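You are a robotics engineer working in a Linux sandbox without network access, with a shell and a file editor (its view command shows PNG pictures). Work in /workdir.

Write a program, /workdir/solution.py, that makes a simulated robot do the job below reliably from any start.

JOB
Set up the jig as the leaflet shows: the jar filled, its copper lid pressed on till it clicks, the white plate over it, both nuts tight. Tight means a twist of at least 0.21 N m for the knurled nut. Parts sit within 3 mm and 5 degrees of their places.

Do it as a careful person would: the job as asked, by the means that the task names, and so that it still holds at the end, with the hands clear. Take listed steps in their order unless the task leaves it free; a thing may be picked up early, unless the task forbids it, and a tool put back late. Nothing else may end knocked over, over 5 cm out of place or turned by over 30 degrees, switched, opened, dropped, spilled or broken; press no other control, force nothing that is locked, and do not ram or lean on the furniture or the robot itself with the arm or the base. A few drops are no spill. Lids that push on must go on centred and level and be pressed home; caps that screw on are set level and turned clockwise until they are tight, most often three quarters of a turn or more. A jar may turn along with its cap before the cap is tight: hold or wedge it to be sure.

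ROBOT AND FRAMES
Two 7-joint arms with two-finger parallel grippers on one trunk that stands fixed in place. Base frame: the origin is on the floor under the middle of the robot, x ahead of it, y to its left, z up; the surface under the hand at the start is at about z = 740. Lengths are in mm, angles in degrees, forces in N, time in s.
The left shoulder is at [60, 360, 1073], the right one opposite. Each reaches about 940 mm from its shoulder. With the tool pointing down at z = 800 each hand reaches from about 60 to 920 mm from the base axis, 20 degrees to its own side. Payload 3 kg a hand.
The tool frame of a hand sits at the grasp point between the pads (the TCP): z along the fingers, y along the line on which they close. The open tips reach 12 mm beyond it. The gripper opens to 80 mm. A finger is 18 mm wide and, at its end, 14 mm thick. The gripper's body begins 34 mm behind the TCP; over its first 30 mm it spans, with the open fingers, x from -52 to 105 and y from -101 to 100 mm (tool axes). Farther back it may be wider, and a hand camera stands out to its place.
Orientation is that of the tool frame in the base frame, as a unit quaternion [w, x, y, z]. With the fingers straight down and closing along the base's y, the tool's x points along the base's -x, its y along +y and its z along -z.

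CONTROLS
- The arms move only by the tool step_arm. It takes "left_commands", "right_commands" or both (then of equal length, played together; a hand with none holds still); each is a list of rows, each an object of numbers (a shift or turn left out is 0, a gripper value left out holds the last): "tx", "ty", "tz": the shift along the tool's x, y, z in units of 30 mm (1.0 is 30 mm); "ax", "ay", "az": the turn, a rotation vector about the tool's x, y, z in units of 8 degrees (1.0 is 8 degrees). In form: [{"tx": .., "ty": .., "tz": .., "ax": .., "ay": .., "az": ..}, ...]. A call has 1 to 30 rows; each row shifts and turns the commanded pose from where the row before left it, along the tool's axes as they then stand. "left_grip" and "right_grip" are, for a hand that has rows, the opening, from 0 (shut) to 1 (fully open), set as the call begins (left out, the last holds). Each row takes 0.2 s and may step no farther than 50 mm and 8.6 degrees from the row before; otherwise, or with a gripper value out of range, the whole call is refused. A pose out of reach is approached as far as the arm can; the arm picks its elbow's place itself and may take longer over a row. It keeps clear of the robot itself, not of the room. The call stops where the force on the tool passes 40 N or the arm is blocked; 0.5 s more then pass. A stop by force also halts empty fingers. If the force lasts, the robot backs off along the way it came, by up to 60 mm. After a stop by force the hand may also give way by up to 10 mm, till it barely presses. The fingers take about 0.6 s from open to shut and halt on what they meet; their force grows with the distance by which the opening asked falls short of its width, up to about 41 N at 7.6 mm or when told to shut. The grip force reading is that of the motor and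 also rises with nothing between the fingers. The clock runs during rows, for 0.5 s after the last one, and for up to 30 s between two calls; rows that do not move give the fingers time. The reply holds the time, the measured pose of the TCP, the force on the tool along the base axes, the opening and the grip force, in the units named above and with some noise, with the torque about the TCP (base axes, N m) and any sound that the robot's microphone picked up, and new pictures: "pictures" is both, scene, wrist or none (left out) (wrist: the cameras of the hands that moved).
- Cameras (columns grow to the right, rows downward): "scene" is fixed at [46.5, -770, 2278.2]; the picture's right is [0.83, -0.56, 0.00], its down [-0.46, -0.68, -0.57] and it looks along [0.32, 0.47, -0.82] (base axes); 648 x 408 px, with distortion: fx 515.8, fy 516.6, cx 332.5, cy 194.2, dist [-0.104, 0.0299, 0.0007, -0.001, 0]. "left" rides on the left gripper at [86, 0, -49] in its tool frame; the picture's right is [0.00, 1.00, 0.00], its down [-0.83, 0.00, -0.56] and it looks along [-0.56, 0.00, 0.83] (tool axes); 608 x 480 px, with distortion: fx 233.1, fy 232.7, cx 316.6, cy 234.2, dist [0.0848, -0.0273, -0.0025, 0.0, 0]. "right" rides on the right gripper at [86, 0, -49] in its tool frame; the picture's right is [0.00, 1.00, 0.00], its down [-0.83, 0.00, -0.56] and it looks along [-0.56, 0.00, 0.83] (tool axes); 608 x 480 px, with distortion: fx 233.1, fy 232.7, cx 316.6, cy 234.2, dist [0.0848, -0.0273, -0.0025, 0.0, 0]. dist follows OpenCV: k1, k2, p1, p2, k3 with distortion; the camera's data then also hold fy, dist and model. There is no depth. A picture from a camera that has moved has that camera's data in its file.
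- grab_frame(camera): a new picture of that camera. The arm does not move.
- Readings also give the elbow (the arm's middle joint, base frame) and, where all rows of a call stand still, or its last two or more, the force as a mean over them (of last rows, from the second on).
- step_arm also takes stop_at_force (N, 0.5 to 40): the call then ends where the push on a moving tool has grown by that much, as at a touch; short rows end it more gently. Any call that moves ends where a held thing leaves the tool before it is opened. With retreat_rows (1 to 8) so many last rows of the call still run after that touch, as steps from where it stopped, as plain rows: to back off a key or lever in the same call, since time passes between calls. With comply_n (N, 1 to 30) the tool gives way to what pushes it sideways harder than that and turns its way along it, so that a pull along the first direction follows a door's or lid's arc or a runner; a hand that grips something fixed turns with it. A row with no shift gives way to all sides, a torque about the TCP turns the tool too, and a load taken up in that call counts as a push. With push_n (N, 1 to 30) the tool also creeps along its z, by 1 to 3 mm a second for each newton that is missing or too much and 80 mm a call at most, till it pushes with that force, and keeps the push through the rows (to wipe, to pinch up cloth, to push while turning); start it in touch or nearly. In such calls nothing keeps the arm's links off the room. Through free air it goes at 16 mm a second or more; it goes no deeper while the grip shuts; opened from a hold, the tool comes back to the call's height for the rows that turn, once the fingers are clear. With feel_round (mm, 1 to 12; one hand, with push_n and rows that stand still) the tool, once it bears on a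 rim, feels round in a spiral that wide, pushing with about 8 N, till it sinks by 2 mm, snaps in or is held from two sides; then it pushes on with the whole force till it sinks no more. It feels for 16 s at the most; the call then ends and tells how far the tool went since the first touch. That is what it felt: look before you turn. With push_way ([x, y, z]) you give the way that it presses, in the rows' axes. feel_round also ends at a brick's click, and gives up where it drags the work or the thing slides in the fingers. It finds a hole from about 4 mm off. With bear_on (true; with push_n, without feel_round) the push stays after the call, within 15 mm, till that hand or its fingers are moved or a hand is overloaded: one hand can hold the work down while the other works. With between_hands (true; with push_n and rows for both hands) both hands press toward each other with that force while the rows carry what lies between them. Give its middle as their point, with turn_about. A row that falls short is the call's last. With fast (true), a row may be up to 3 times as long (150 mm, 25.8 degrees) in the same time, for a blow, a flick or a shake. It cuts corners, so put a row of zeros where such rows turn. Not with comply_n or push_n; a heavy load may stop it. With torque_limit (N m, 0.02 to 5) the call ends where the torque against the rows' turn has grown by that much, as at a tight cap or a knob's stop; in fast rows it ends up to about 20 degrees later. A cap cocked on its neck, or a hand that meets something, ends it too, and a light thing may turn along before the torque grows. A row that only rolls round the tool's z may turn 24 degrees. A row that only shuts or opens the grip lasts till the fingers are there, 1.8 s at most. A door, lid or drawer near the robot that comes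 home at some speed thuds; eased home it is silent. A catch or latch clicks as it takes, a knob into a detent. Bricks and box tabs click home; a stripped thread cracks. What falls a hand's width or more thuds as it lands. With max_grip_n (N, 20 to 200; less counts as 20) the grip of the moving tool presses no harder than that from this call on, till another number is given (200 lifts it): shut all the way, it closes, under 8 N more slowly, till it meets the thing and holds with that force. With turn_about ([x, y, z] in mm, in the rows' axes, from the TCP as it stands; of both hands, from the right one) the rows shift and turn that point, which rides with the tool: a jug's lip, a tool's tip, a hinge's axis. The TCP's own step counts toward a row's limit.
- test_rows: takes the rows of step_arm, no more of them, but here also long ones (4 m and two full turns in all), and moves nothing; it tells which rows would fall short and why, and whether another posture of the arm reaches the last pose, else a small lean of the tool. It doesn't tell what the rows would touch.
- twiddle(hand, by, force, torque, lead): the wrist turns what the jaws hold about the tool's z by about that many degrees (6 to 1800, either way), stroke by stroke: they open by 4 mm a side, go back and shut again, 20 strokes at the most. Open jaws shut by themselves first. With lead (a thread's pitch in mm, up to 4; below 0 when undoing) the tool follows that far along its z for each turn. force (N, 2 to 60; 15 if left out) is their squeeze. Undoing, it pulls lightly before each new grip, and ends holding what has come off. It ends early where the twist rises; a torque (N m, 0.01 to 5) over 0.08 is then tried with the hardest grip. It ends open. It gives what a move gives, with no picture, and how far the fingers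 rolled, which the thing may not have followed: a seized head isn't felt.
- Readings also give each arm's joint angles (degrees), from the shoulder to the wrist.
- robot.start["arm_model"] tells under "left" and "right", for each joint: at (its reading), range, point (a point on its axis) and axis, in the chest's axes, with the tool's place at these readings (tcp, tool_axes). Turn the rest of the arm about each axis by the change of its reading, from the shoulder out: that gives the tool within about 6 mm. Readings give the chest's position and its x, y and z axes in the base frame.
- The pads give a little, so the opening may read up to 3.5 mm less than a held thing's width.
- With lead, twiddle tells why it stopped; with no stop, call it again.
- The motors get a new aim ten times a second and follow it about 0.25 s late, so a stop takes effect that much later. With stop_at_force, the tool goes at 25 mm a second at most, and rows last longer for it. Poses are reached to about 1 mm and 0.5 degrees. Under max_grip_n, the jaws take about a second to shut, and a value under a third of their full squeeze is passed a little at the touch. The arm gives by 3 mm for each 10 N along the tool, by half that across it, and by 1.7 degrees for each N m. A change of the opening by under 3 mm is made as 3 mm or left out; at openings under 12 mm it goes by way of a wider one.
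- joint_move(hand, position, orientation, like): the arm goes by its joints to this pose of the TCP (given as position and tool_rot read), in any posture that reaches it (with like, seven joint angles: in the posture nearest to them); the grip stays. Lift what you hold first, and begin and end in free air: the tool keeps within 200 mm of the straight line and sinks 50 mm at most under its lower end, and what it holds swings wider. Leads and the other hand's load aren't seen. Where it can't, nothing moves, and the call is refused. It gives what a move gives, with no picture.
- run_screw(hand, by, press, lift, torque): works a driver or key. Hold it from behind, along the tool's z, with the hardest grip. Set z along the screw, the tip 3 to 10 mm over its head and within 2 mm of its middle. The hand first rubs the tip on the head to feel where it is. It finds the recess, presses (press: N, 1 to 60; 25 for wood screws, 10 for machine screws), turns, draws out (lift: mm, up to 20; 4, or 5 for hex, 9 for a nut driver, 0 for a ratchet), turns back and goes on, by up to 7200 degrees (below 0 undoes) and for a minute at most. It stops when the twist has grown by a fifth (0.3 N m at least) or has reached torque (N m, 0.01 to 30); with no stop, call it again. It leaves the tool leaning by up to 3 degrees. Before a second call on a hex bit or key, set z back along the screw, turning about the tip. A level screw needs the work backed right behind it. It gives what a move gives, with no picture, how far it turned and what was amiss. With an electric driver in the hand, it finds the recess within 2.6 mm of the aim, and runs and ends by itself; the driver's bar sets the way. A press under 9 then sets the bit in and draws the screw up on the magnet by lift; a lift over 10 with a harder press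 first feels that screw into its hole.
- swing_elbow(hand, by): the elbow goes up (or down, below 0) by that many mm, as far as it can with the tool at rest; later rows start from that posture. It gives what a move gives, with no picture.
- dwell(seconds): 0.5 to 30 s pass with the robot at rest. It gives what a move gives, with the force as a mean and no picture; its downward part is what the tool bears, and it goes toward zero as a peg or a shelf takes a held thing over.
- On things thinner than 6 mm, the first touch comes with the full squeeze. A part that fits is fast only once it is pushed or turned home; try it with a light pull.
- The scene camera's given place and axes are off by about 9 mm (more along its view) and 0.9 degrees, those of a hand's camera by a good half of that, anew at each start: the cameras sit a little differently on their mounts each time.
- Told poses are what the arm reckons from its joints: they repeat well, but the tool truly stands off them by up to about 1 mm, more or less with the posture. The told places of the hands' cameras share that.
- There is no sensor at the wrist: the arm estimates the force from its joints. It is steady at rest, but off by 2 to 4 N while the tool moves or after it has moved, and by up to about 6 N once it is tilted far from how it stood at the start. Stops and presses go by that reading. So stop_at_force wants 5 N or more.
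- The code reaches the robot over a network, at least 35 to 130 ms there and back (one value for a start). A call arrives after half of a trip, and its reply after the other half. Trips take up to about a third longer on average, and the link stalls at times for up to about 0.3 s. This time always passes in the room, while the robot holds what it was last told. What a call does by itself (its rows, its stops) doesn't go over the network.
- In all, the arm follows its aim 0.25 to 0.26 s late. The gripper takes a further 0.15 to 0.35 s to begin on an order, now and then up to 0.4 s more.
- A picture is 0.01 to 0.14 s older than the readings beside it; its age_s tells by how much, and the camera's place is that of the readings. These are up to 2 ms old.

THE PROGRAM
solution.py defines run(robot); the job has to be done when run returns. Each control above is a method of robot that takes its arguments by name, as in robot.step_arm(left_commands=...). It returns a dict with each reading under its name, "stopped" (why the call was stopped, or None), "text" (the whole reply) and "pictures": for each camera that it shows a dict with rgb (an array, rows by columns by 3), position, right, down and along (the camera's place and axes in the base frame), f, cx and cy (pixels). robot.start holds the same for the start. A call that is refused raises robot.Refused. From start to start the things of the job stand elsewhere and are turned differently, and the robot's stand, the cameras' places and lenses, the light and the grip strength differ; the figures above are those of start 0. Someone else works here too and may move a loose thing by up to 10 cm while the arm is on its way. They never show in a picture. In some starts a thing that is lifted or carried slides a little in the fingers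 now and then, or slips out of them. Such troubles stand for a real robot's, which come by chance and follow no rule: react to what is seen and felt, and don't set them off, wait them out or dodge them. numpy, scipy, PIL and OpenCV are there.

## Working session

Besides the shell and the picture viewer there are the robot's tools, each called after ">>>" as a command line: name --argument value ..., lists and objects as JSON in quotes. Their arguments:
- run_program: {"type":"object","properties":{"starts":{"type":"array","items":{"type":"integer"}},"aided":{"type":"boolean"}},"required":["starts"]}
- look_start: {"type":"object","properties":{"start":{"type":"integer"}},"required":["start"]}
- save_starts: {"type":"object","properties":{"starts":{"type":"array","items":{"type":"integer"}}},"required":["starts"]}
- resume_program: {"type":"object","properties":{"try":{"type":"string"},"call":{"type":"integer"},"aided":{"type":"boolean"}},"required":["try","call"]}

Start 0 reads:
time_s: 0.0
left_position: [665.7, 167.7, 1136.6]
left_tool_rot: [0.0, 0.0, 1.0, 0.0]
left_ft_force: [0.0, 0.0, 0.0]
left_wrist_torque: [0.0, 0.0, 0.0]
left_gripper_width: 80.0
left_finger_force: 0.0
left_joint angles: [13.6, 13.8, 4.6, 90.8, -1.1, 75.5, 18.3]
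left_elbow: [208.9, 317.0, 1360.1]
right_position: [583.7, -275.3, 1173.8]
right_tool_rot: [0.0, 0.001, 1.0, 0.0]
right_ft_force: [0.0, 0.0, 0.0]
right_wrist_torque: [0.0, 0.0, 0.0]
right_gripper_width: 80.0
right_finger_force: 0.1
right_joint angles: [5.5, -5.8, 3.5, 110.2, 0.4, 75.7, 9.0]
right_elbow: [108.9, -350.0, 1396.2]
chest position: [-0.3, -0.0, 1073.2]
chest axes: [[1.0, 0.0, 0.0], [0.0, 1.0, 0.0], [0.0, 0.0, 1.0]]
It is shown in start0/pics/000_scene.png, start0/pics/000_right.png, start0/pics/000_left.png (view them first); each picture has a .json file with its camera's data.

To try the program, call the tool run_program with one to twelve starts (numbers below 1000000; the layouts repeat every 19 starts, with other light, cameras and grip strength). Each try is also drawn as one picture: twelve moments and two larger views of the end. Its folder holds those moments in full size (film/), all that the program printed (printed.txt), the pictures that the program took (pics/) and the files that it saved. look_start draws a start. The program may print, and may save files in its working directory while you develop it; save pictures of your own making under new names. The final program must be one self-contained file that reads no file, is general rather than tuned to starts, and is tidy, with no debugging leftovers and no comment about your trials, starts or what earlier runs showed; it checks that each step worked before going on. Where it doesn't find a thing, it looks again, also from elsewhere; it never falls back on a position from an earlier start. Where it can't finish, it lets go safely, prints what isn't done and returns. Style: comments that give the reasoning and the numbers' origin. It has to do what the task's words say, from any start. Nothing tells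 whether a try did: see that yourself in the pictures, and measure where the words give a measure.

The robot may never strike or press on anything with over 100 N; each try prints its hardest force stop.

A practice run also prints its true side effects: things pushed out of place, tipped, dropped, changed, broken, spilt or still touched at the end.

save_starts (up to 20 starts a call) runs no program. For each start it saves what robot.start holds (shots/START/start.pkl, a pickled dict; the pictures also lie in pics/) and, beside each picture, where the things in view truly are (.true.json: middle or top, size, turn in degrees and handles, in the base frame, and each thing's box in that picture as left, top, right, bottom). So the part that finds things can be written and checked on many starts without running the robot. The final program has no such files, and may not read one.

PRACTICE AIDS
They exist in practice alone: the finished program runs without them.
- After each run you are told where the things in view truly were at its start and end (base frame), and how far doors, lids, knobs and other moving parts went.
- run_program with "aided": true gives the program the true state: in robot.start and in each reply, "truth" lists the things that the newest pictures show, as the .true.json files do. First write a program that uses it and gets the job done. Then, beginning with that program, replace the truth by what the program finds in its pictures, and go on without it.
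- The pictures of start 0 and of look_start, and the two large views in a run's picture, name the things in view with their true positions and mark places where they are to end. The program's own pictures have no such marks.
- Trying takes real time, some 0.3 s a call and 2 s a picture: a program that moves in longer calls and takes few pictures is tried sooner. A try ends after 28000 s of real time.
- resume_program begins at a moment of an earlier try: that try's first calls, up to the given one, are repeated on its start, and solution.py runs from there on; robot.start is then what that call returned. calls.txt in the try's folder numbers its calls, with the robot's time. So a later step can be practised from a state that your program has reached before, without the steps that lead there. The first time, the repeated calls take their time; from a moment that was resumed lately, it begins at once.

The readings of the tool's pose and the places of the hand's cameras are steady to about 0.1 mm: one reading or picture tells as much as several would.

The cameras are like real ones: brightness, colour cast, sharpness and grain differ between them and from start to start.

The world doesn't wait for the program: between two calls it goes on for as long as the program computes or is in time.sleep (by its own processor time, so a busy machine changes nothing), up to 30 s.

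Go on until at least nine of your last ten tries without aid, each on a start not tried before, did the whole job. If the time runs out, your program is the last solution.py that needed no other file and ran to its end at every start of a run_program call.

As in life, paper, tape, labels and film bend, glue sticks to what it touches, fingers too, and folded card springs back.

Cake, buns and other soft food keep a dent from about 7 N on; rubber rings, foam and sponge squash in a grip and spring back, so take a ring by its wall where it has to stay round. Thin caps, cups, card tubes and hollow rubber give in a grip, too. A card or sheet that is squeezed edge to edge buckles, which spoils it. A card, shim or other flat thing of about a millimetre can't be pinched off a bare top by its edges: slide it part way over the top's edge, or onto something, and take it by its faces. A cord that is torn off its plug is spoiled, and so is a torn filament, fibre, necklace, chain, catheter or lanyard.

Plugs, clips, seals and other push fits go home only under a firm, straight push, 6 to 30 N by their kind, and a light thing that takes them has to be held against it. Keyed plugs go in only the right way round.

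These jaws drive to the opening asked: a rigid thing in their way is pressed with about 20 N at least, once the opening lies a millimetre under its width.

```bash
cd /workdir; ls -laR . | head -50; cat start0/pics/*.json; nproc; free -g; python3 -c "import numpy, scipy, cv2, PIL; print(numpy.__version__, scipy.__version__, cv2.__version__, PIL.__version__)"
```

```text
.:
total 16
drwxr-xr-x  4 agent agent 4096 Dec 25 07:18 .
drwxr-xr-x 22 root  root  4096 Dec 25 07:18 ..
drwxr-xr-x  2 agent agent 4096 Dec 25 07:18 pics
drwxr-xr-x  3 agent agent 4096 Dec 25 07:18 start0

./pics:
total 8
drwxr-xr-x 2 agent agent 4096 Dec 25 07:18 .
drwxr-xr-x 4 agent agent 4096 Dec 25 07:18 ..

./start0:
total 12
drwxr-xr-x 3 agent agent 4096 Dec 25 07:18 .
drwxr-xr-x 4 agent agent 4096 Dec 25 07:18 ..
drwxr-xr-x 2 agent agent 4096 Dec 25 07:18 pics

./start0/pics:
total 1024
drwxr-xr-x 2 agent agent   4096 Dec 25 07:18 .
drwxr-xr-x 3 agent agent   4096 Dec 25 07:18 ..
-rw-r--r-- 1 agent agent    270 Jan  1  1970 000_left.json
-rw-r--r-- 1 agent agent 365213 Jan  1  1970 000_left.png
-rw-r--r-- 1 agent agent    272 Jan  1  1970 000_right.json
-rw-r--r-- 1 agent agent 334555 Jan  1  1970 000_right.png
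-rw-r--r-- 1 agent agent    273 Jan  1  1970 000_scene.json
-rw-r--r-- 1 agent agent 321791 Jan  1  1970 000_scene.png
{"position": [579.7, 168.9, 1186.2], "right": [0.0021, 1.0, -0.0004], "down": [0.8269, -0.0016, 0.5624], "along": [0.5623, -0.0016, -0.8269], "f": 233.1, "cx": 316.6, "cy": 234.2, "fy": 232.7, "dist": [0.0848, -0.0273, -0.0025, 0.0, 0], "model": "radial", "age_s": 0.09}{"position": [497.9, -275.1, 1222.4], "right": [0.0034, 1.0, -0.0002], "down": [0.8268, -0.0027, 0.5625], "along": [0.5625, -0.0021, -0.8268], "f": 233.1, "cx": 316.6, "cy": 234.2, "fy": 232.7, "dist": [0.0848, -0.0273, -0.0025, 0.0, 0], "model": "radial", "age_s": 0.096}{"position": [46.5, -770.0, 2278.2], "right": [0.8304, -0.5572, 0.0], "down": [-0.4588, -0.6838, -0.5673], "along": [0.3161, 0.4711, -0.8235], "f": 515.8, "cx": 332.5, "cy": 194.2, "fy": 516.6, "dist": [-0.104, 0.0299, 0.0007, -0.001, 0], "model": "radial", "age_s": 0.085}2
               total        used        free      shared  buff/cache   available
Mem:               3           0           3           0           0           3
Swap:              0           0           0
2.3.5 1.16.1 4.12.0 12.3.0
```

View /workdir/start0/pics/000_scene.png

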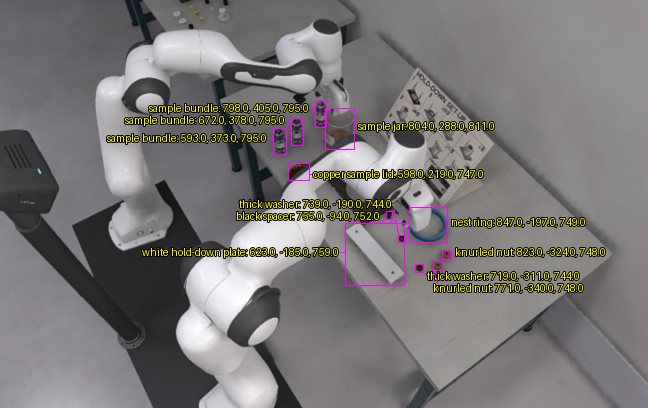

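View /workdir/start0/pics/000_right.png

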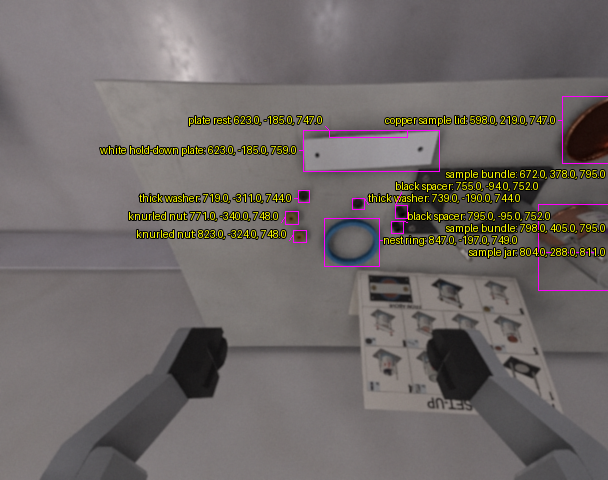

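View /workdir/start0/pics/000_left.png

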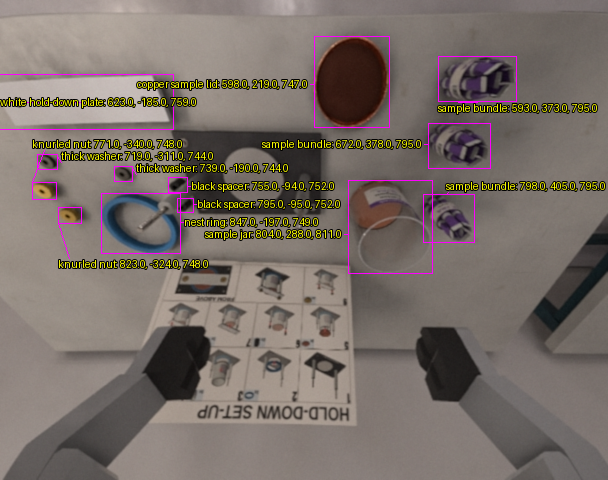

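>>> save_starts --starts '[0,1,2,3,4,5,6,7,8,9,10,11,12,13,14,15,16,17,18]'

```text
shots/0: start.pkl, pics/000_scene.true.json, pics/000_right.true.json, pics/000_left.true.json
shots/1: start.pkl, pics/000_scene.true.json, pics/000_right.true.json, pics/000_left.true.json
shots/2: start.pkl, pics/000_scene.true.json, pics/000_right.true.json, pics/000_left.true.json
shots/3: start.pkl, pics/000_scene.true.json, pics/000_right.true.json, pics/000_left.true.json
shots/4: start.pkl, pics/000_scene.true.json, pics/000_right.true.json, pics/000_left.true.json
shots/5: start.pkl, pics/000_scene.true.json, pics/000_right.true.json, pics/000_left.true.json
shots/6: start.pkl, pics/000_scene.true.json, pics/000_right.true.json, pics/000_left.true.json
shots/7: start.pkl, pics/000_scene.true.json, pics/000_right.true.json, pics/000_left.true.json
shots/8: start.pkl, pics/000_scene.true.json, pics/000_right.true.json, pics/000_left.true.json
shots/9: start.pkl, pics/000_scene.true.json, pics/000_right.true.json, pics/000_left.true.json
shots/10: start.pkl, pics/000_scene.true.json, pics/000_right.true.json, pics/000_left.true.json
shots/11: start.pkl, pics/000_scene.true.json, pics/000_right.true.json, pics/000_left.true.json
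shots/12: start.pkl, pics/000_scene.true.json, pics/000_right.true.json, pics/000_left.true.json
shots/13: start.pkl, pics/000_scene.true.json, pics/000_right.true.json, pics/000_left.true.json
shots/14: start.pkl, pics/000_scene.true.json, pics/000_right.true.json, pics/000_left.true.json
shots/15: start.pkl, pics/000_scene.true.json, pics/000_right.true.json, pics/000_left.true.json
shots/16: start.pkl, pics/000_scene.true.json, pics/000_right.true.json, pics/000_left.true.json
shots/17: start.pkl, pics/000_scene.true.json, pics/000_right.true.json, pics/000_left.true.json
shots/18: start.pkl, pics/000_scene.true.json, pics/000_right.true.json, pics/000_left.true.json
```

```bash
cd /workdir; ls shots/0 shots/0/pics; cat shots/0/pics/000_left.true.json; echo; cat shots/0/pics/000_scene.true.json; echo;  cat shots/0/pics/000_right.true.json; python3 -c "
import pickle
d=pickle.load(open('shots/0/start.pkl','rb'))
for k,v in d.items():
    if k=='pictures':
        for c,p in v.items(): print(c,{a:(b.shape if a=='rgb' else b) for a,b in p.items()})
    else: print(k,repr(v))
"
```

```text
shots/0:
pics
start.pkl

shots/0/pics:
000_left.json
000_left.png
000_left.true.json
000_right.json
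000_right.png
000_right.true.json
000_scene.json
000_scene.png
000_scene.true.json
{"time_s": 0.0, "things": [{"name": "nest ring", "centre": [847.0, -197.0, 749.0], "size": [134.0, 134.0, 18.0], "yaw": -87.0, "tilt": 0, "foot_top_z": [740.0, 758.0], "box": [101, 193, 180, 253]}, {"name": "sample jar", "centre": [804.0, 288.0, 811.0], "size": [109.0, 109.0, 142.0], "yaw": -93.0, "tilt": 0, "foot_top_z": [740.0, 882.0], "box": [348, 180, 432, 273]}, {"name": "white hold-down plate", "centre": [623.0, -185.0, 759.0], "size": [240.0, 58.0, 10.0], "yaw": -87.0, "tilt": 0, "foot_top_z": [754.0, 764.0], "box": [-12, 74, 173, 129]}, {"name": "sample bundle", "centre": [593.0, 373.0, 795.0], "size": [44.0, 44.0, 110.0], "yaw": -76.0, "tilt": 0, "foot_top_z": [740.0, 850.0], "box": [438, 56, 516, 101]}, {"name": "sample bundle", "centre": [672.0, 378.0, 795.0], "size": [44.0, 44.0, 110.0], "yaw": -93.0, "tilt": 0, "foot_top_z": [740.0, 850.0], "box": [428, 123, 490, 168]}, {"name": "sample bundle", "centre": [798.0, 405.0, 795.0], "size": [44.0, 44.0, 110.0], "yaw": -75.0, "tilt": 0, "foot_top_z": [740.0, 850.0], "box": [423, 194, 474, 242]}, {"name": "black spacer", "centre": [795.0, -95.0, 752.0], "size": [20.0, 20.0, 25.0], "yaw": -103.0, "tilt": 0, "foot_top_z": [740.0, 765.0], "box": [177, 198, 193, 212]}, {"name": "thick washer", "centre": [739.0, -190.0, 744.0], "size": [24.0, 24.0, 8.0], "yaw": -121.0, "tilt": 0, "foot_top_z": [740.0, 748.0], "box": [114, 166, 132, 181]}, {"name": "black spacer", "centre": [755.0, -94.0, 752.0], "size": [20.0, 20.0, 25.0], "yaw": -112.0, "tilt": 0, "foot_top_z": [740.0, 765.0], "box": [168, 177, 187, 192]}, {"name": "thick washer", "centre": [719.0, -311.0, 744.0], "size": [24.0, 24.0, 8.0], "yaw": -70.0, "tilt": 0, "foot_top_z": [740.0,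 748.0], "box": [37, 154, 57, 169]}, {"name": "copper sample lid", "centre": [598.0, 219.0, 747.0], "size": [111.0, 111.0, 14.0], "yaw": -93.0, "tilt": 0, "foot_top_z": [740.0, 754.0], "box": [314, 36, 389, 127]}, {"name": "knurled nut", "centre": [771.0, -340.0, 748.0], "size": [30.0, 30.0, 17.0], "yaw": -84.0, "tilt": 0, "foot_top_z": [740.0, 757.0], "box": [32, 182, 56, 199]}, {"name": "knurled nut", "centre": [823.0, -324.0, 748.0], "size": [30.0, 30.0, 17.0], "yaw": -81.0, "tilt": 0, "foot_top_z": [740.0, 757.0], "box": [58, 207, 81, 223]}, {"name": "plate rest", "centre": [623.0, -185.0, 747.0], "size": [140.0, 60.0, 14.0], "yaw": -87.0, "tilt": 0, "foot_top_z": [740.0, 754.0]}]}
{"time_s": 0.0, "things": [{"name": "nest ring", "centre": [847.0, -197.0, 749.0], "size": [134.0, 134.0, 18.0], "yaw": -87.0, "tilt": 0, "foot_top_z": [740.0, 758.0], "box": [409, 207, 447, 242]}, {"name": "sample jar", "centre": [804.0, 288.0, 811.0], "size": [109.0, 109.0, 142.0], "yaw": -93.0, "tilt": 0, "foot_top_z": [740.0, 882.0], "box": [325, 108, 354, 149]}, {"name": "white hold-down plate", "centre": [623.0, -185.0, 759.0], "size": [240.0, 58.0, 10.0], "yaw": -87.0, "tilt": 0, "foot_top_z": [754.0, 764.0], "box": [345, 223, 404, 285]}, {"name": "sample bundle", "centre": [593.0, 373.0, 795.0], "size": [44.0, 44.0, 110.0], "yaw": -76.0, "tilt": 0, "foot_top_z": [740.0, 850.0], "box": [273, 128, 286, 154]}, {"name": "sample bundle", "centre": [672.0, 378.0, 795.0], "size": [44.0, 44.0, 110.0], "yaw": -93.0, "tilt": 0, "foot_top_z": [740.0, 850.0], "box": [291, 118, 303, 145]}, {"name": "sample bundle", "centre": [798.0, 405.0, 795.0], "size": [44.0, 44.0, 110.0], "yaw": -75.0, "tilt": 0, "foot_top_z": [740.0, 850.0], "box": [315, 100, 326, 127]}, {"name": "black spacer", "centre":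 [795.0, -95.0, 752.0], "size": [20.0, 20.0, 25.0], "yaw": -103.0, "tilt": 0, "foot_top_z": [740.0, 765.0]}, {"name": "thick washer", "centre": [739.0, -190.0, 744.0], "size": [24.0, 24.0, 8.0], "yaw": -121.0, "tilt": 0, "foot_top_z": [740.0, 748.0], "box": [398, 235, 405, 242]}, {"name": "black spacer", "centre": [755.0, -94.0, 752.0], "size": [20.0, 20.0, 25.0], "yaw": -112.0, "tilt": 0, "foot_top_z": [740.0, 765.0], "box": [386, 211, 392, 219]}, {"name": "thick washer", "centre": [719.0, -311.0, 744.0], "size": [24.0, 24.0, 8.0], "yaw": -70.0, "tilt": 0, "foot_top_z": [740.0, 748.0], "box": [415, 264, 423, 272]}, {"name": "copper sample lid", "centre": [598.0, 219.0, 747.0], "size": [111.0, 111.0, 14.0], "yaw": -93.0, "tilt": 0, "foot_top_z": [740.0, 754.0], "box": [288, 163, 309, 180]}, {"name": "knurled nut", "centre": [771.0, -340.0, 748.0], "size": [30.0, 30.0, 17.0], "yaw": -84.0, "tilt": 0, "foot_top_z": [740.0, 757.0], "box": [433, 261, 442, 270]}, {"name": "knurled nut", "centre": [823.0, -324.0, 748.0], "size": [30.0, 30.0, 17.0], "yaw": -81.0, "tilt": 0, "foot_top_z": [740.0, 757.0], "box": [442, 250, 451, 259]}, {"name": "plate rest", "centre": [623.0, -185.0, 747.0], "size": [140.0, 60.0, 14.0], "yaw": -87.0, "tilt": 0, "foot_top_z": [740.0, 754.0]}]}
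{"time_s": 0.0, "things": [{"name": "nest ring", "centre": [847.0, -197.0, 749.0], "size": [134.0, 134.0, 18.0], "yaw": -87.0, "tilt": 0, "foot_top_z": [740.0, 758.0], "box": [324, 218, 379, 266]}, {"name": "sample jar", "centre": [804.0, 288.0, 811.0], "size": [109.0, 109.0, 142.0], "yaw": -93.0, "tilt": 0, "foot_top_z": [740.0, 882.0], "box": [538, 204, 654, 290]}, {"name": "white hold-down plate", "centre": [623.0, -185.0, 759.0], "size": [240.0, 58.0, 10.0], "yaw": -87.0, "tilt": 0, "foot_top_z": [754.0, 764.0], "box": [303, 130, 439, 171]}, {"name": "sample bundle", "centre": [593.0, 373.0, 795.0], "size": [44.0, 44.0, 110.0], "yaw": -76.0, "tilt": 0, "foot_top_z": [740.0, 850.0]}, {"name": "sample bundle", "centre": [672.0, 378.0, 795.0], "size": [44.0, 44.0, 110.0], "yaw": -93.0, "tilt": 0, "foot_top_z": [740.0, 850.0], "box": [642, 162, 654, 184]}, {"name": "sample bundle", "centre": [798.0, 405.0, 795.0], "size": [44.0, 44.0, 110.0], "yaw": -75.0, "tilt": 0, "foot_top_z": [740.0, 850.0], "box": [614, 216, 654, 255]}, {"name": "black spacer", "centre": [795.0, -95.0, 752.0], "size": [20.0, 20.0, 25.0], "yaw": -103.0, "tilt": 0, "foot_top_z": [740.0, 765.0], "box": [391, 221, 403, 233]}, {"name": "thick washer", "centre": [739.0, -190.0, 744.0], "size": [24.0, 24.0, 8.0], "yaw": -121.0, "tilt": 0, "foot_top_z": [740.0, 748.0], "box": [352, 198, 364, 209]}, {"name": "black spacer", "centre": [755.0, -94.0, 752.0], "size": [20.0, 20.0, 25.0], "yaw": -112.0, "tilt": 0, "foot_top_z": [740.0, 765.0], "box": [395, 205, 407, 218]}, {"name": "thick washer", "centre": [719.0, -311.0, 744.0], "size": [24.0, 24.0, 8.0], "yaw": -70.0, "tilt": 0, "foot_top_z": [740.0, 748.0], "box": [298, 190, 309, 202]}, {"name": "copper sample lid", "centre": [598.0, 219.0, 747.0], "size": [111.0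, 111.0, 14.0], "yaw": -93.0, "tilt": 0, "foot_top_z": [740.0, 754.0], "box": [562, 96, 642, 163]}, {"name": "knurled nut", "centre": [771.0, -340.0, 748.0], "size": [30.0, 30.0, 17.0], "yaw": -84.0, "tilt": 0, "foot_top_z": [740.0, 757.0], "box": [285, 211, 298, 224]}, {"name": "knurled nut", "centre": [823.0, -324.0, 748.0], "size": [30.0, 30.0, 17.0], "yaw": -81.0, "tilt": 0, "foot_top_z": [740.0, 757.0], "box": [293, 230, 306, 242]}, {"name": "plate rest", "centre": [623.0, -185.0, 747.0], "size": [140.0, 60.0, 14.0], "yaw": -87.0, "tilt": 0, "foot_top_z": [740.0, 754.0], "box": [329, 130, 407, 137]}]}stopped None
text 'time_s: 0.0\nleft_position: [665.7, 167.7, 1136.6]\nleft_tool_rot: [0.0, 0.0, 1.0, 0.0]\nleft_ft_force: [0.0, 0.0, 0.0]\nleft_wrist_torque: [0.0, 0.0, 0.0]\nleft_gripper_width: 80.0\nleft_finger_force: 0.0\nleft_joint angles: [13.6, 13.8, 4.6, 90.8, -1.1, 75.5, 18.3]\nleft_elbow: [208.9, 317.0, 1360.1]\nright_position: [583.7, -275.3, 1173.8]\nright_tool_rot: [0.0, 0.001, 1.0, 0.0]\nright_ft_force: [0.0, 0.0, 0.0]\nright_wrist_torque: [0.0, 0.0, 0.0]\nright_gripper_width: 80.0\nright_finger_force: 0.1\nright_joint angles: [5.5, -5.8, 3.5, 110.2, 0.4, 75.7, 9.0]\nright_elbow: [108.9, -350.0, 1396.2]\nchest position: [-0.3, -0.0, 1073.2]\nchest axes: [[1.0, 0.0, 0.0], [0.0, 1.0, 0.0], [0.0, 0.0, 1.0]]'
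time_s 0.0
left_position [665.7, 167.7, 1136.6]
left_tool_rot [0.0, 0.0, 1.0, 0.0]
left_ft_force [0.0, 0.0, 0.0]
left_wrist_torque [0.0, 0.0, 0.0]
left_gripper_width 80.0
left_finger_force 0.0
left_joint angles [13.6, 13.8, 4.6, 90.8, -1.1, 75.5, 18.3]
left_elbow [208.9, 317.0, 1360.1]
right_position [583.7, -275.3, 1173.8]
right_tool_rot [0.0, 0.001, 1.0, 0.0]
right_ft_force [0.0, 0.0, 0.0]
right_wrist_torque [0.0, 0.0, 0.0]
right_gripper_width 80.0
right_finger_force 0.1
right_joint angles [5.5, -5.8, 3.5, 110.2, 0.4, 75.7, 9.0]
right_elbow [108.9, -350.0, 1396.2]
chest position [-0.3, -0.0, 1073.2]
chest axes [[1.0, 0.0, 0.0], [0.0, 1.0, 0.0], [0.0, 0.0, 1.0]]
scene {'position': array([  46.5, -770. , 2278.2]), 'right': array([ 0.8304, -0.5572,  0.    ]), 'down': array([-0.4588, -0.6838, -0.5673]), 'along': array([ 0.3161,  0.4711, -0.8235]), 'f': 515.8, 'cx': 332.5, 'cy': 194.2, 'fy': 516.6, 'dist': array([-0.104 ,  0.0299,  0.0007, -0.001 ,  0.    ]), 'model': 'radial', 'age_s': 0.085, 'rgb': (408, 648, 3)}
right {'position': array([ 497.9, -275.1, 1222.4]), 'right': array([ 3.4e-03,  1.0e+00, -2.0e-04]), 'down': array([ 0.8268, -0.0027,  0.5625]), 'along': array([ 0.5625, -0.0021, -0.8268]), 'f': 233.1, 'cx': 316.6, 'cy': 234.2, 'fy': 232.7, 'dist': array([ 0.0848, -0.0273, -0.0025,  0.    ,  0.    ]), 'model': 'radial', 'age_s': 0.096, 'rgb': (480, 608, 3)}
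left {'position': array([ 579.7,  168.9, 1186.2]), 'right': array([ 2.1e-03,  1.0e+00, -4.0e-04]), 'down': array([ 0.8269, -0.0016,  0.5624]), 'along': array([ 0.5623, -0.0016, -0.8269]), 'f': 233.1, 'cx': 316.6, 'cy': 234.2, 'fy': 232.7, 'dist': array([ 0.0848, -0.0273, -0.0025,  0.    ,  0.    ]), 'model': 'radial', 'age_s': 0.09, 'rgb': (480, 608, 3)}
arm_model {'left': {'at': [13.62, 13.8, 4.56, 90.79, -1.13, 75.46, 18.34], 'range': [[-164.0, 164.0], [-99.0, 99.0], [-164.0, 164.0], [6.0, 174.0], [-164.0, 164.0], [-33.0, 179.0], [-209.0, 119.0]], 'point': [[60.0, 360.0, 0.0], [60.0, 360.0, 0.0], [133.3, 342.2, 306.9], [209.3, 317.1, 287.3], [582.3, 195.1, 270.6], [582.3, 195.1, 270.6], [665.9, 167.5, 163.6]], 'axis': [[0.0, 0.0, -1.0], [0.2355, 0.9719, 0.0], [-0.2319, 0.0562, -0.9711], [0.3098, 0.9506, -0.019], [-0.9188, 0.3045, 0.2512], [0.3146, 0.9492, 0.0001], [0.0001, -0.0001, 1.0]], 'slides': [False, False, False, False, False, False, False], 'tcp': [665.8, 167.5, 63.6], 'tool_axes': [[-1.0, -0.0001, 0.0001], [-0.0001, 1.0, 0.0001], [-0.0001, 0.0001, -1.0]]}, 'right': {'at': [5.55, -5.85, 3.48, 110.17, 0.38, 75.66, 8.97], 'range': [[-164.0, 164.0], [-99.0, 99.0], [-164.0, 164.0], [6.0, 174.0], [-164.0, 164.0], [-33.0, 179.0], [-209.0, 119.0]], 'point': [[60.0, -360.0, 0.0], [60.0, -360.0, 0.0], [28.0, -363.1, 314.4], [109.0, -350.2, 322.7], [496.7, -288.9, 307.6], [496.7, -288.9, 307.6], [583.6, -275.2, 200.6]], 'axis': [[0.0, 0.0, 1.0], [-0.0967, 0.9953, 0.0], [-0.1014, -0.0098, 0.9948], [-0.1566, 0.9877, -0.0062], [0.9572, 0.1502, -0.2475], [-0.1549, 0.9879, 0.0002], [0.0001, 0.0002, -1.0]], 'slides': [False, False, False, False, False, False, False], 'tcp': [583.6, -275.2, 100.6], 'tool_axes': [[-1.0, 0.001, -0.0001], [0.001, 1.0, 0.0002], [0.0001, 0.0002, -1.0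]]}}
```

```bash
cd /workdir; mkdir -p v; cat > mont.py <<'E'
import sys,cv2,numpy as np
def mont(files,out,cols=3,scale=1.0,rot=False):
    ims=[cv2.imread(f) for f in files]
    if rot: ims=[i[::-1,::-1].copy() for i in ims]
    h=max(i.shape[0] for i in ims); w=max(i.shape[1] for i in ims)
    rows=(len(ims)+cols-1)//cols
    M=np.zeros((rows*h,cols*w,3),np.uint8)
    for k,i in enumerate(ims):
        cv2.putText(i,files[k][-28:],(3,12),cv2.FONT_HERSHEY_SIMPLEX,0.45,(0,255,255),1)
        M[k//cols*h:k//cols*h+i.shape[0],k%cols*w:k%cols*w+i.shape[1]]=i
    if scale!=1: M=cv2.resize(M,None,fx=scale,fy=scale,interpolation=cv2.INTER_AREA if scale<1 else cv2.INTER_CUBIC)
    cv2.imwrite(out,M)
if __name__=='__main__':
    mont(sys.argv[4:],sys.argv[1],int(sys.argv[2]),float(sys.argv[3]))
E
python3 mont.py v/a.png 3 1 shots/{0,1,2,3,4,5,6,7,8}/pics/000_scene.png
python3 mont.py v/b.png 3 1 shots/{0,1,2,3,4,5,6,7,8}/pics/000_left.png
python3 - <<'E'
import json,pickle
for s in range(19):
    th={}
    for c in ['scene','left','right']:
        for t in json.load(open(f'shots/{s}/pics/000_{c}.true.json'))['things']:
            th[(t['name'],tuple(t['centre']))]=t
    d=pickle.load(open(f'shots/{s}/start.pkl','rb'))
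    print(s,d['left_position'],d['right_position'],d['chest position'])
    print('   ','; '.join(f"{k[0].split()[-1]} {int(k[1][0])},{int(k[1][1])},{int(k[1][2])}"+(f" y{t['yaw']:.0f} {t['size']}" if k[0].split()[-1] in('plate','jar') else '') for k,t in sorted(th.items())))
E
```

```text
0 [665.7, 167.7, 1136.6] [583.7, -275.3, 1173.8] [-0.3, -0.0, 1073.2]
    spacer 755,-94,752; spacer 795,-95,752; lid 598,219,747; nut 771,-340,748; nut 823,-324,748; ring 847,-197,749; rest 623,-185,747; bundle 593,373,795; bundle 672,378,795; bundle 798,405,795; jar 804,288,811 y-93 [109.0, 109.0, 142.0]; washer 719,-311,744; washer 739,-190,744; plate 623,-185,759 y-87 [240.0, 58.0, 10.0]
1 [508.5, 210.4, 1084.4] [623.9, -258.4, 1098.0] [-0.1, -0.1, 1072.9]
    spacer 652,-16,752; spacer 708,-120,752; lid 634,245,747; nut 741,-300,748; nut 894,-308,748; ring 810,-155,749; rest 597,-220,747; bundle 631,399,795; bundle 715,376,795; bundle 922,371,795; jar 801,234,811 y-65 [109.0, 109.0, 142.0]; washer 683,-289,744; washer 704,-355,744; plate 597,-220,759 y-79 [240.0, 58.0, 10.0]
2 [604.1, 175.6, 1097.8] [577.4, -336.4, 1089.5] [-0.1, 0.1, 1072.9]
    spacer 650,-78,752; spacer 712,-127,752; lid 606,211,747; nut 735,-326,748; nut 857,-311,748; ring 828,-162,749; rest 577,-127,747; bundle 621,377,795; bundle 641,447,795; bundle 718,457,795; jar 797,249,811 y-75 [109.0, 109.0, 142.0]; washer 655,-257,744; washer 811,-306,744; plate 577,-127,759 y-87 [240.0, 58.0, 10.0]
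3 [592.9, 198.4, 1152.1] [565.7, -303.9, 1170.7] [0.0, -0.1, 1073.1]
    spacer 569,-84,752; spacer 617,-85,752; lid 608,241,747; nut 770,-252,748; nut 786,-341,748; ring 834,-143,749; rest 618,-278,747; bundle 631,451,795; bundle 716,381,795; bundle 811,361,795; jar 791,254,811 y-91 [109.0, 109.0, 142.0]; washer 729,-200,744; washer 732,-369,744; plate 618,-278,759 y-84 [240.0, 58.0, 10.0]
4 [649.2, 177.8, 1140.5] [569.8, -320.0, 1121.3] [0.1, -0.1, 1073.1]
    spacer 651,-25,752; spacer 669,-159,752; lid 647,327,747; nut 804,-273,748; nut 881,-288,748; ring 829,-141,749; rest 603,-188,747; bundle 631,460,795; bundle 708,466,795; bundle 817,430,795; jar 814,287,811 y-78 [109.0, 109.0, 142.0]; washer 687,-259,744; washer 736,-267,744; plate 603,-188,759 y-87 [240.0, 58.0, 10.0]
5 [564.3, 195.6, 1177.1] [485.3, -272.1, 1129.2] [0.0, -0.1, 1072.8]
    spacer 614,-95,752; spacer 683,-158,752; lid 621,214,747; nut 749,-349,748; nut 933,-261,748; ring 809,-205,749; rest 615,-253,747; bundle 594,379,795; bundle 679,434,795; bundle 840,394,795; jar 794,259,811 y-68 [109.0, 109.0, 142.0]; washer 696,-334,744; washer 703,-244,744; plate 615,-253,759 y-89 [240.0, 58.0, 10.0]
6 [549.0, 152.5, 1117.9] [595.5, -302.5, 1083.0] [-0.0, -0.0, 1073.1]
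    spacer 677,-149,752; spacer 695,-228,752; lid 648,303,747; nut 756,-311,748; nut 847,-347,748; ring 797,-173,749; rest 600,-182,747; bundle 607,441,795; bundle 707,401,795; bundle 884,424,795; jar 806,258,811 y-53 [109.0, 109.0, 142.0]; washer 665,-283,744; washer 779,-363,744; plate 600,-182,759 y-93 [240.0, 58.0, 10.0]
7 [563.6, 132.2, 1074.1] [623.0, -313.5, 1084.6] [-0.1, -0.1, 1072.9]
    spacer 651,-28,752; spacer 666,-161,752; lid 609,200,747; nut 745,-341,748; nut 892,-290,748; ring 837,-175,749; rest 588,-194,747; bundle 609,387,795; bundle 698,463,795; bundle 835,440,795; jar 838,274,811 y-114 [109.0, 109.0, 142.0]; washer 638,-370,744; washer 712,-253,744; plate 588,-194,759 y-84 [240.0, 58.0, 10.0]
8 [547.1, 154.5, 1108.0] [590.3, -318.4, 1106.4] [-0.0, 0.1, 1073.1]
    spacer 698,-193,752; spacer 699,-145,752; lid 619,217,747; nut 748,-339,748; nut 888,-329,748; ring 815,-188,749; rest 617,-132,747; bundle 621,414,795; bundle 698,400,795; bundle 884,428,795; jar 846,270,811 y-89 [109.0, 109.0, 142.0]; washer 588,-328,744; washer 603,-283,744; plate 617,-132,759 y-84 [240.0, 58.0, 10.0]
9 [499.1, 133.3, 1161.4] [571.5, -329.6, 1158.7] [-0.0, -0.1, 1072.9]
    spacer 663,-92,752; spacer 729,-178,752; lid 636,273,747; nut 746,-236,748; nut 760,-324,748; ring 869,-174,749; rest 600,-275,747; bundle 611,436,795; bundle 685,408,795; bundle 778,425,795; jar 810,281,811 y-65 [109.0, 109.0, 142.0]; washer 695,-288,744; washer 713,-376,744; plate 600,-275,759 y-107 [240.0, 58.0, 10.0]
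10 [625.6, 205.6, 1137.0] [479.2, -259.5, 1169.8] [0.0, -0.2, 1073.0]
    spacer 694,-216,752; spacer 695,-104,752; lid 677,264,747; nut 753,-341,748; nut 893,-308,748; ring 804,-165,749; bundle 637,386,795; bundle 716,382,795; bundle 900,402,795; jar 826,238,811 y-81 [109.0, 109.0, 142.0]; washer 685,-333,744; washer 727,-278,744; plate 613,-169,759 y-80 [240.0, 58.0, 10.0]
11 [619.2, 132.5, 1157.5] [585.4, -320.6, 1134.7] [0.2, -0.0, 1072.8]
    spacer 557,-39,752; spacer 686,-163,752; lid 652,250,747; nut 770,-298,748; nut 779,-362,748; ring 800,-180,749; rest 585,-198,747; bundle 606,381,795; bundle 698,425,795; bundle 790,437,795; jar 818,253,811 y-47 [109.0, 109.0, 142.0]; washer 658,-314,744; washer 668,-263,744; plate 585,-198,759 y-94 [240.0, 58.0, 10.0]
12 [648.5, 178.9, 1147.2] [500.1, -341.6, 1149.8] [0.1, 0.0, 1073.0]
    spacer 737,-178,752; spacer 743,-126,752; lid 624,213,747; nut 748,-229,748; nut 762,-307,748; ring 912,-180,749; rest 587,-247,747; bundle 575,439,795; bundle 663,422,795; bundle 847,383,795; jar 805,259,811 y-65 [109.0, 109.0, 142.0]; washer 678,-358,744; washer 684,-244,744; plate 587,-247,759 y-92 [240.0, 58.0, 10.0]
13 [528.2, 113.6, 1086.2] [456.4, -235.2, 1081.8] [0.0, -0.1, 1072.9]
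    spacer 665,-180,752; spacer 687,-138,752; lid 635,312,747; nut 770,-322,748; nut 887,-310,748; ring 800,-178,749; rest 603,-184,747; bundle 582,429,795; bundle 666,427,795; bundle 751,436,795; jar 804,281,811 y-49 [109.0, 109.0, 142.0]; washer 676,-242,744; washer 822,-330,744; plate 603,-184,759 y-91 [240.0, 58.0, 10.0]
14 [597.7, 213.4, 1088.7] [605.7, -322.0, 1145.8] [-0.0, 0.0, 1073.0]
    spacer 649,-141,752; spacer 704,-141,752; lid 680,298,747; nut 733,-196,748; nut 861,-332,748; ring 889,-194,749; rest 579,-177,747; bundle 641,408,795; bundle 715,426,795; bundle 810,440,795; jar 834,281,811 y-95 [109.0, 109.0, 142.0]; washer 646,-353,744; washer 714,-255,744; plate 579,-177,759 y-96 [240.0, 58.0, 10.0]
15 [557.6, 227.2, 1122.7] [521.8, -239.1, 1124.5] [-0.1, -0.0, 1073.0]
    spacer 593,-76,752; spacer 659,-88,752; lid 646,270,747; nut 737,-208,748; nut 788,-325,748; ring 877,-189,749; rest 581,-274,747; bundle 596,394,795; bundle 704,418,795; bundle 827,448,795; jar 797,286,811 y-71 [109.0, 109.0, 142.0]; washer 664,-267,744; washer 684,-316,744; plate 581,-274,759 y-81 [240.0, 58.0, 10.0]
16 [595.6, 139.2, 1074.6] [626.3, -296.0, 1165.1] [0.2, 0.2, 1072.9]
    spacer 566,-41,752; spacer 715,-91,752; lid 640,255,747; nut 753,-333,748; nut 886,-315,748; ring 821,-191,749; rest 600,-252,747; bundle 635,382,795; bundle 703,449,795; bundle 866,429,795; jar 843,280,811 y-87 [109.0, 109.0, 142.0]; washer 686,-360,744; washer 699,-290,744; plate 600,-252,759 y-81 [240.0, 58.0, 10.0]
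17 [592.2, 132.1, 1105.9] [538.8, -243.7, 1165.1] [0.1, 0.1, 1073.0]
    spacer 661,-127,752; spacer 710,-183,752; lid 598,187,747; nut 815,-258,748; nut 866,-304,748; ring 814,-152,749; rest 571,-128,747; bundle 641,458,795; bundle 713,414,795; bundle 832,395,795; jar 835,274,811 y-49 [109.0, 109.0, 142.0]; washer 647,-174,744; washer 684,-322,744; plate 571,-128,759 y-93 [240.0, 58.0, 10.0]
18 [549.0, 223.0, 1154.3] [515.2, -273.1, 1094.3] [-0.0, 0.1, 1072.9]
    spacer 672,-113,752; spacer 681,-172,752; lid 644,242,747; nut 776,-334,748; nut 857,-325,748; ring 799,-175,749; rest 615,-138,747; bundle 587,424,795; bundle 670,436,795; bundle 773,413,795; jar 835,281,811 y-63 [109.0, 109.0, 142.0]; washer 684,-256,744; washer 722,-331,744; plate 615,-138,759 y-89 [240.0, 58.0, 10.0]
```

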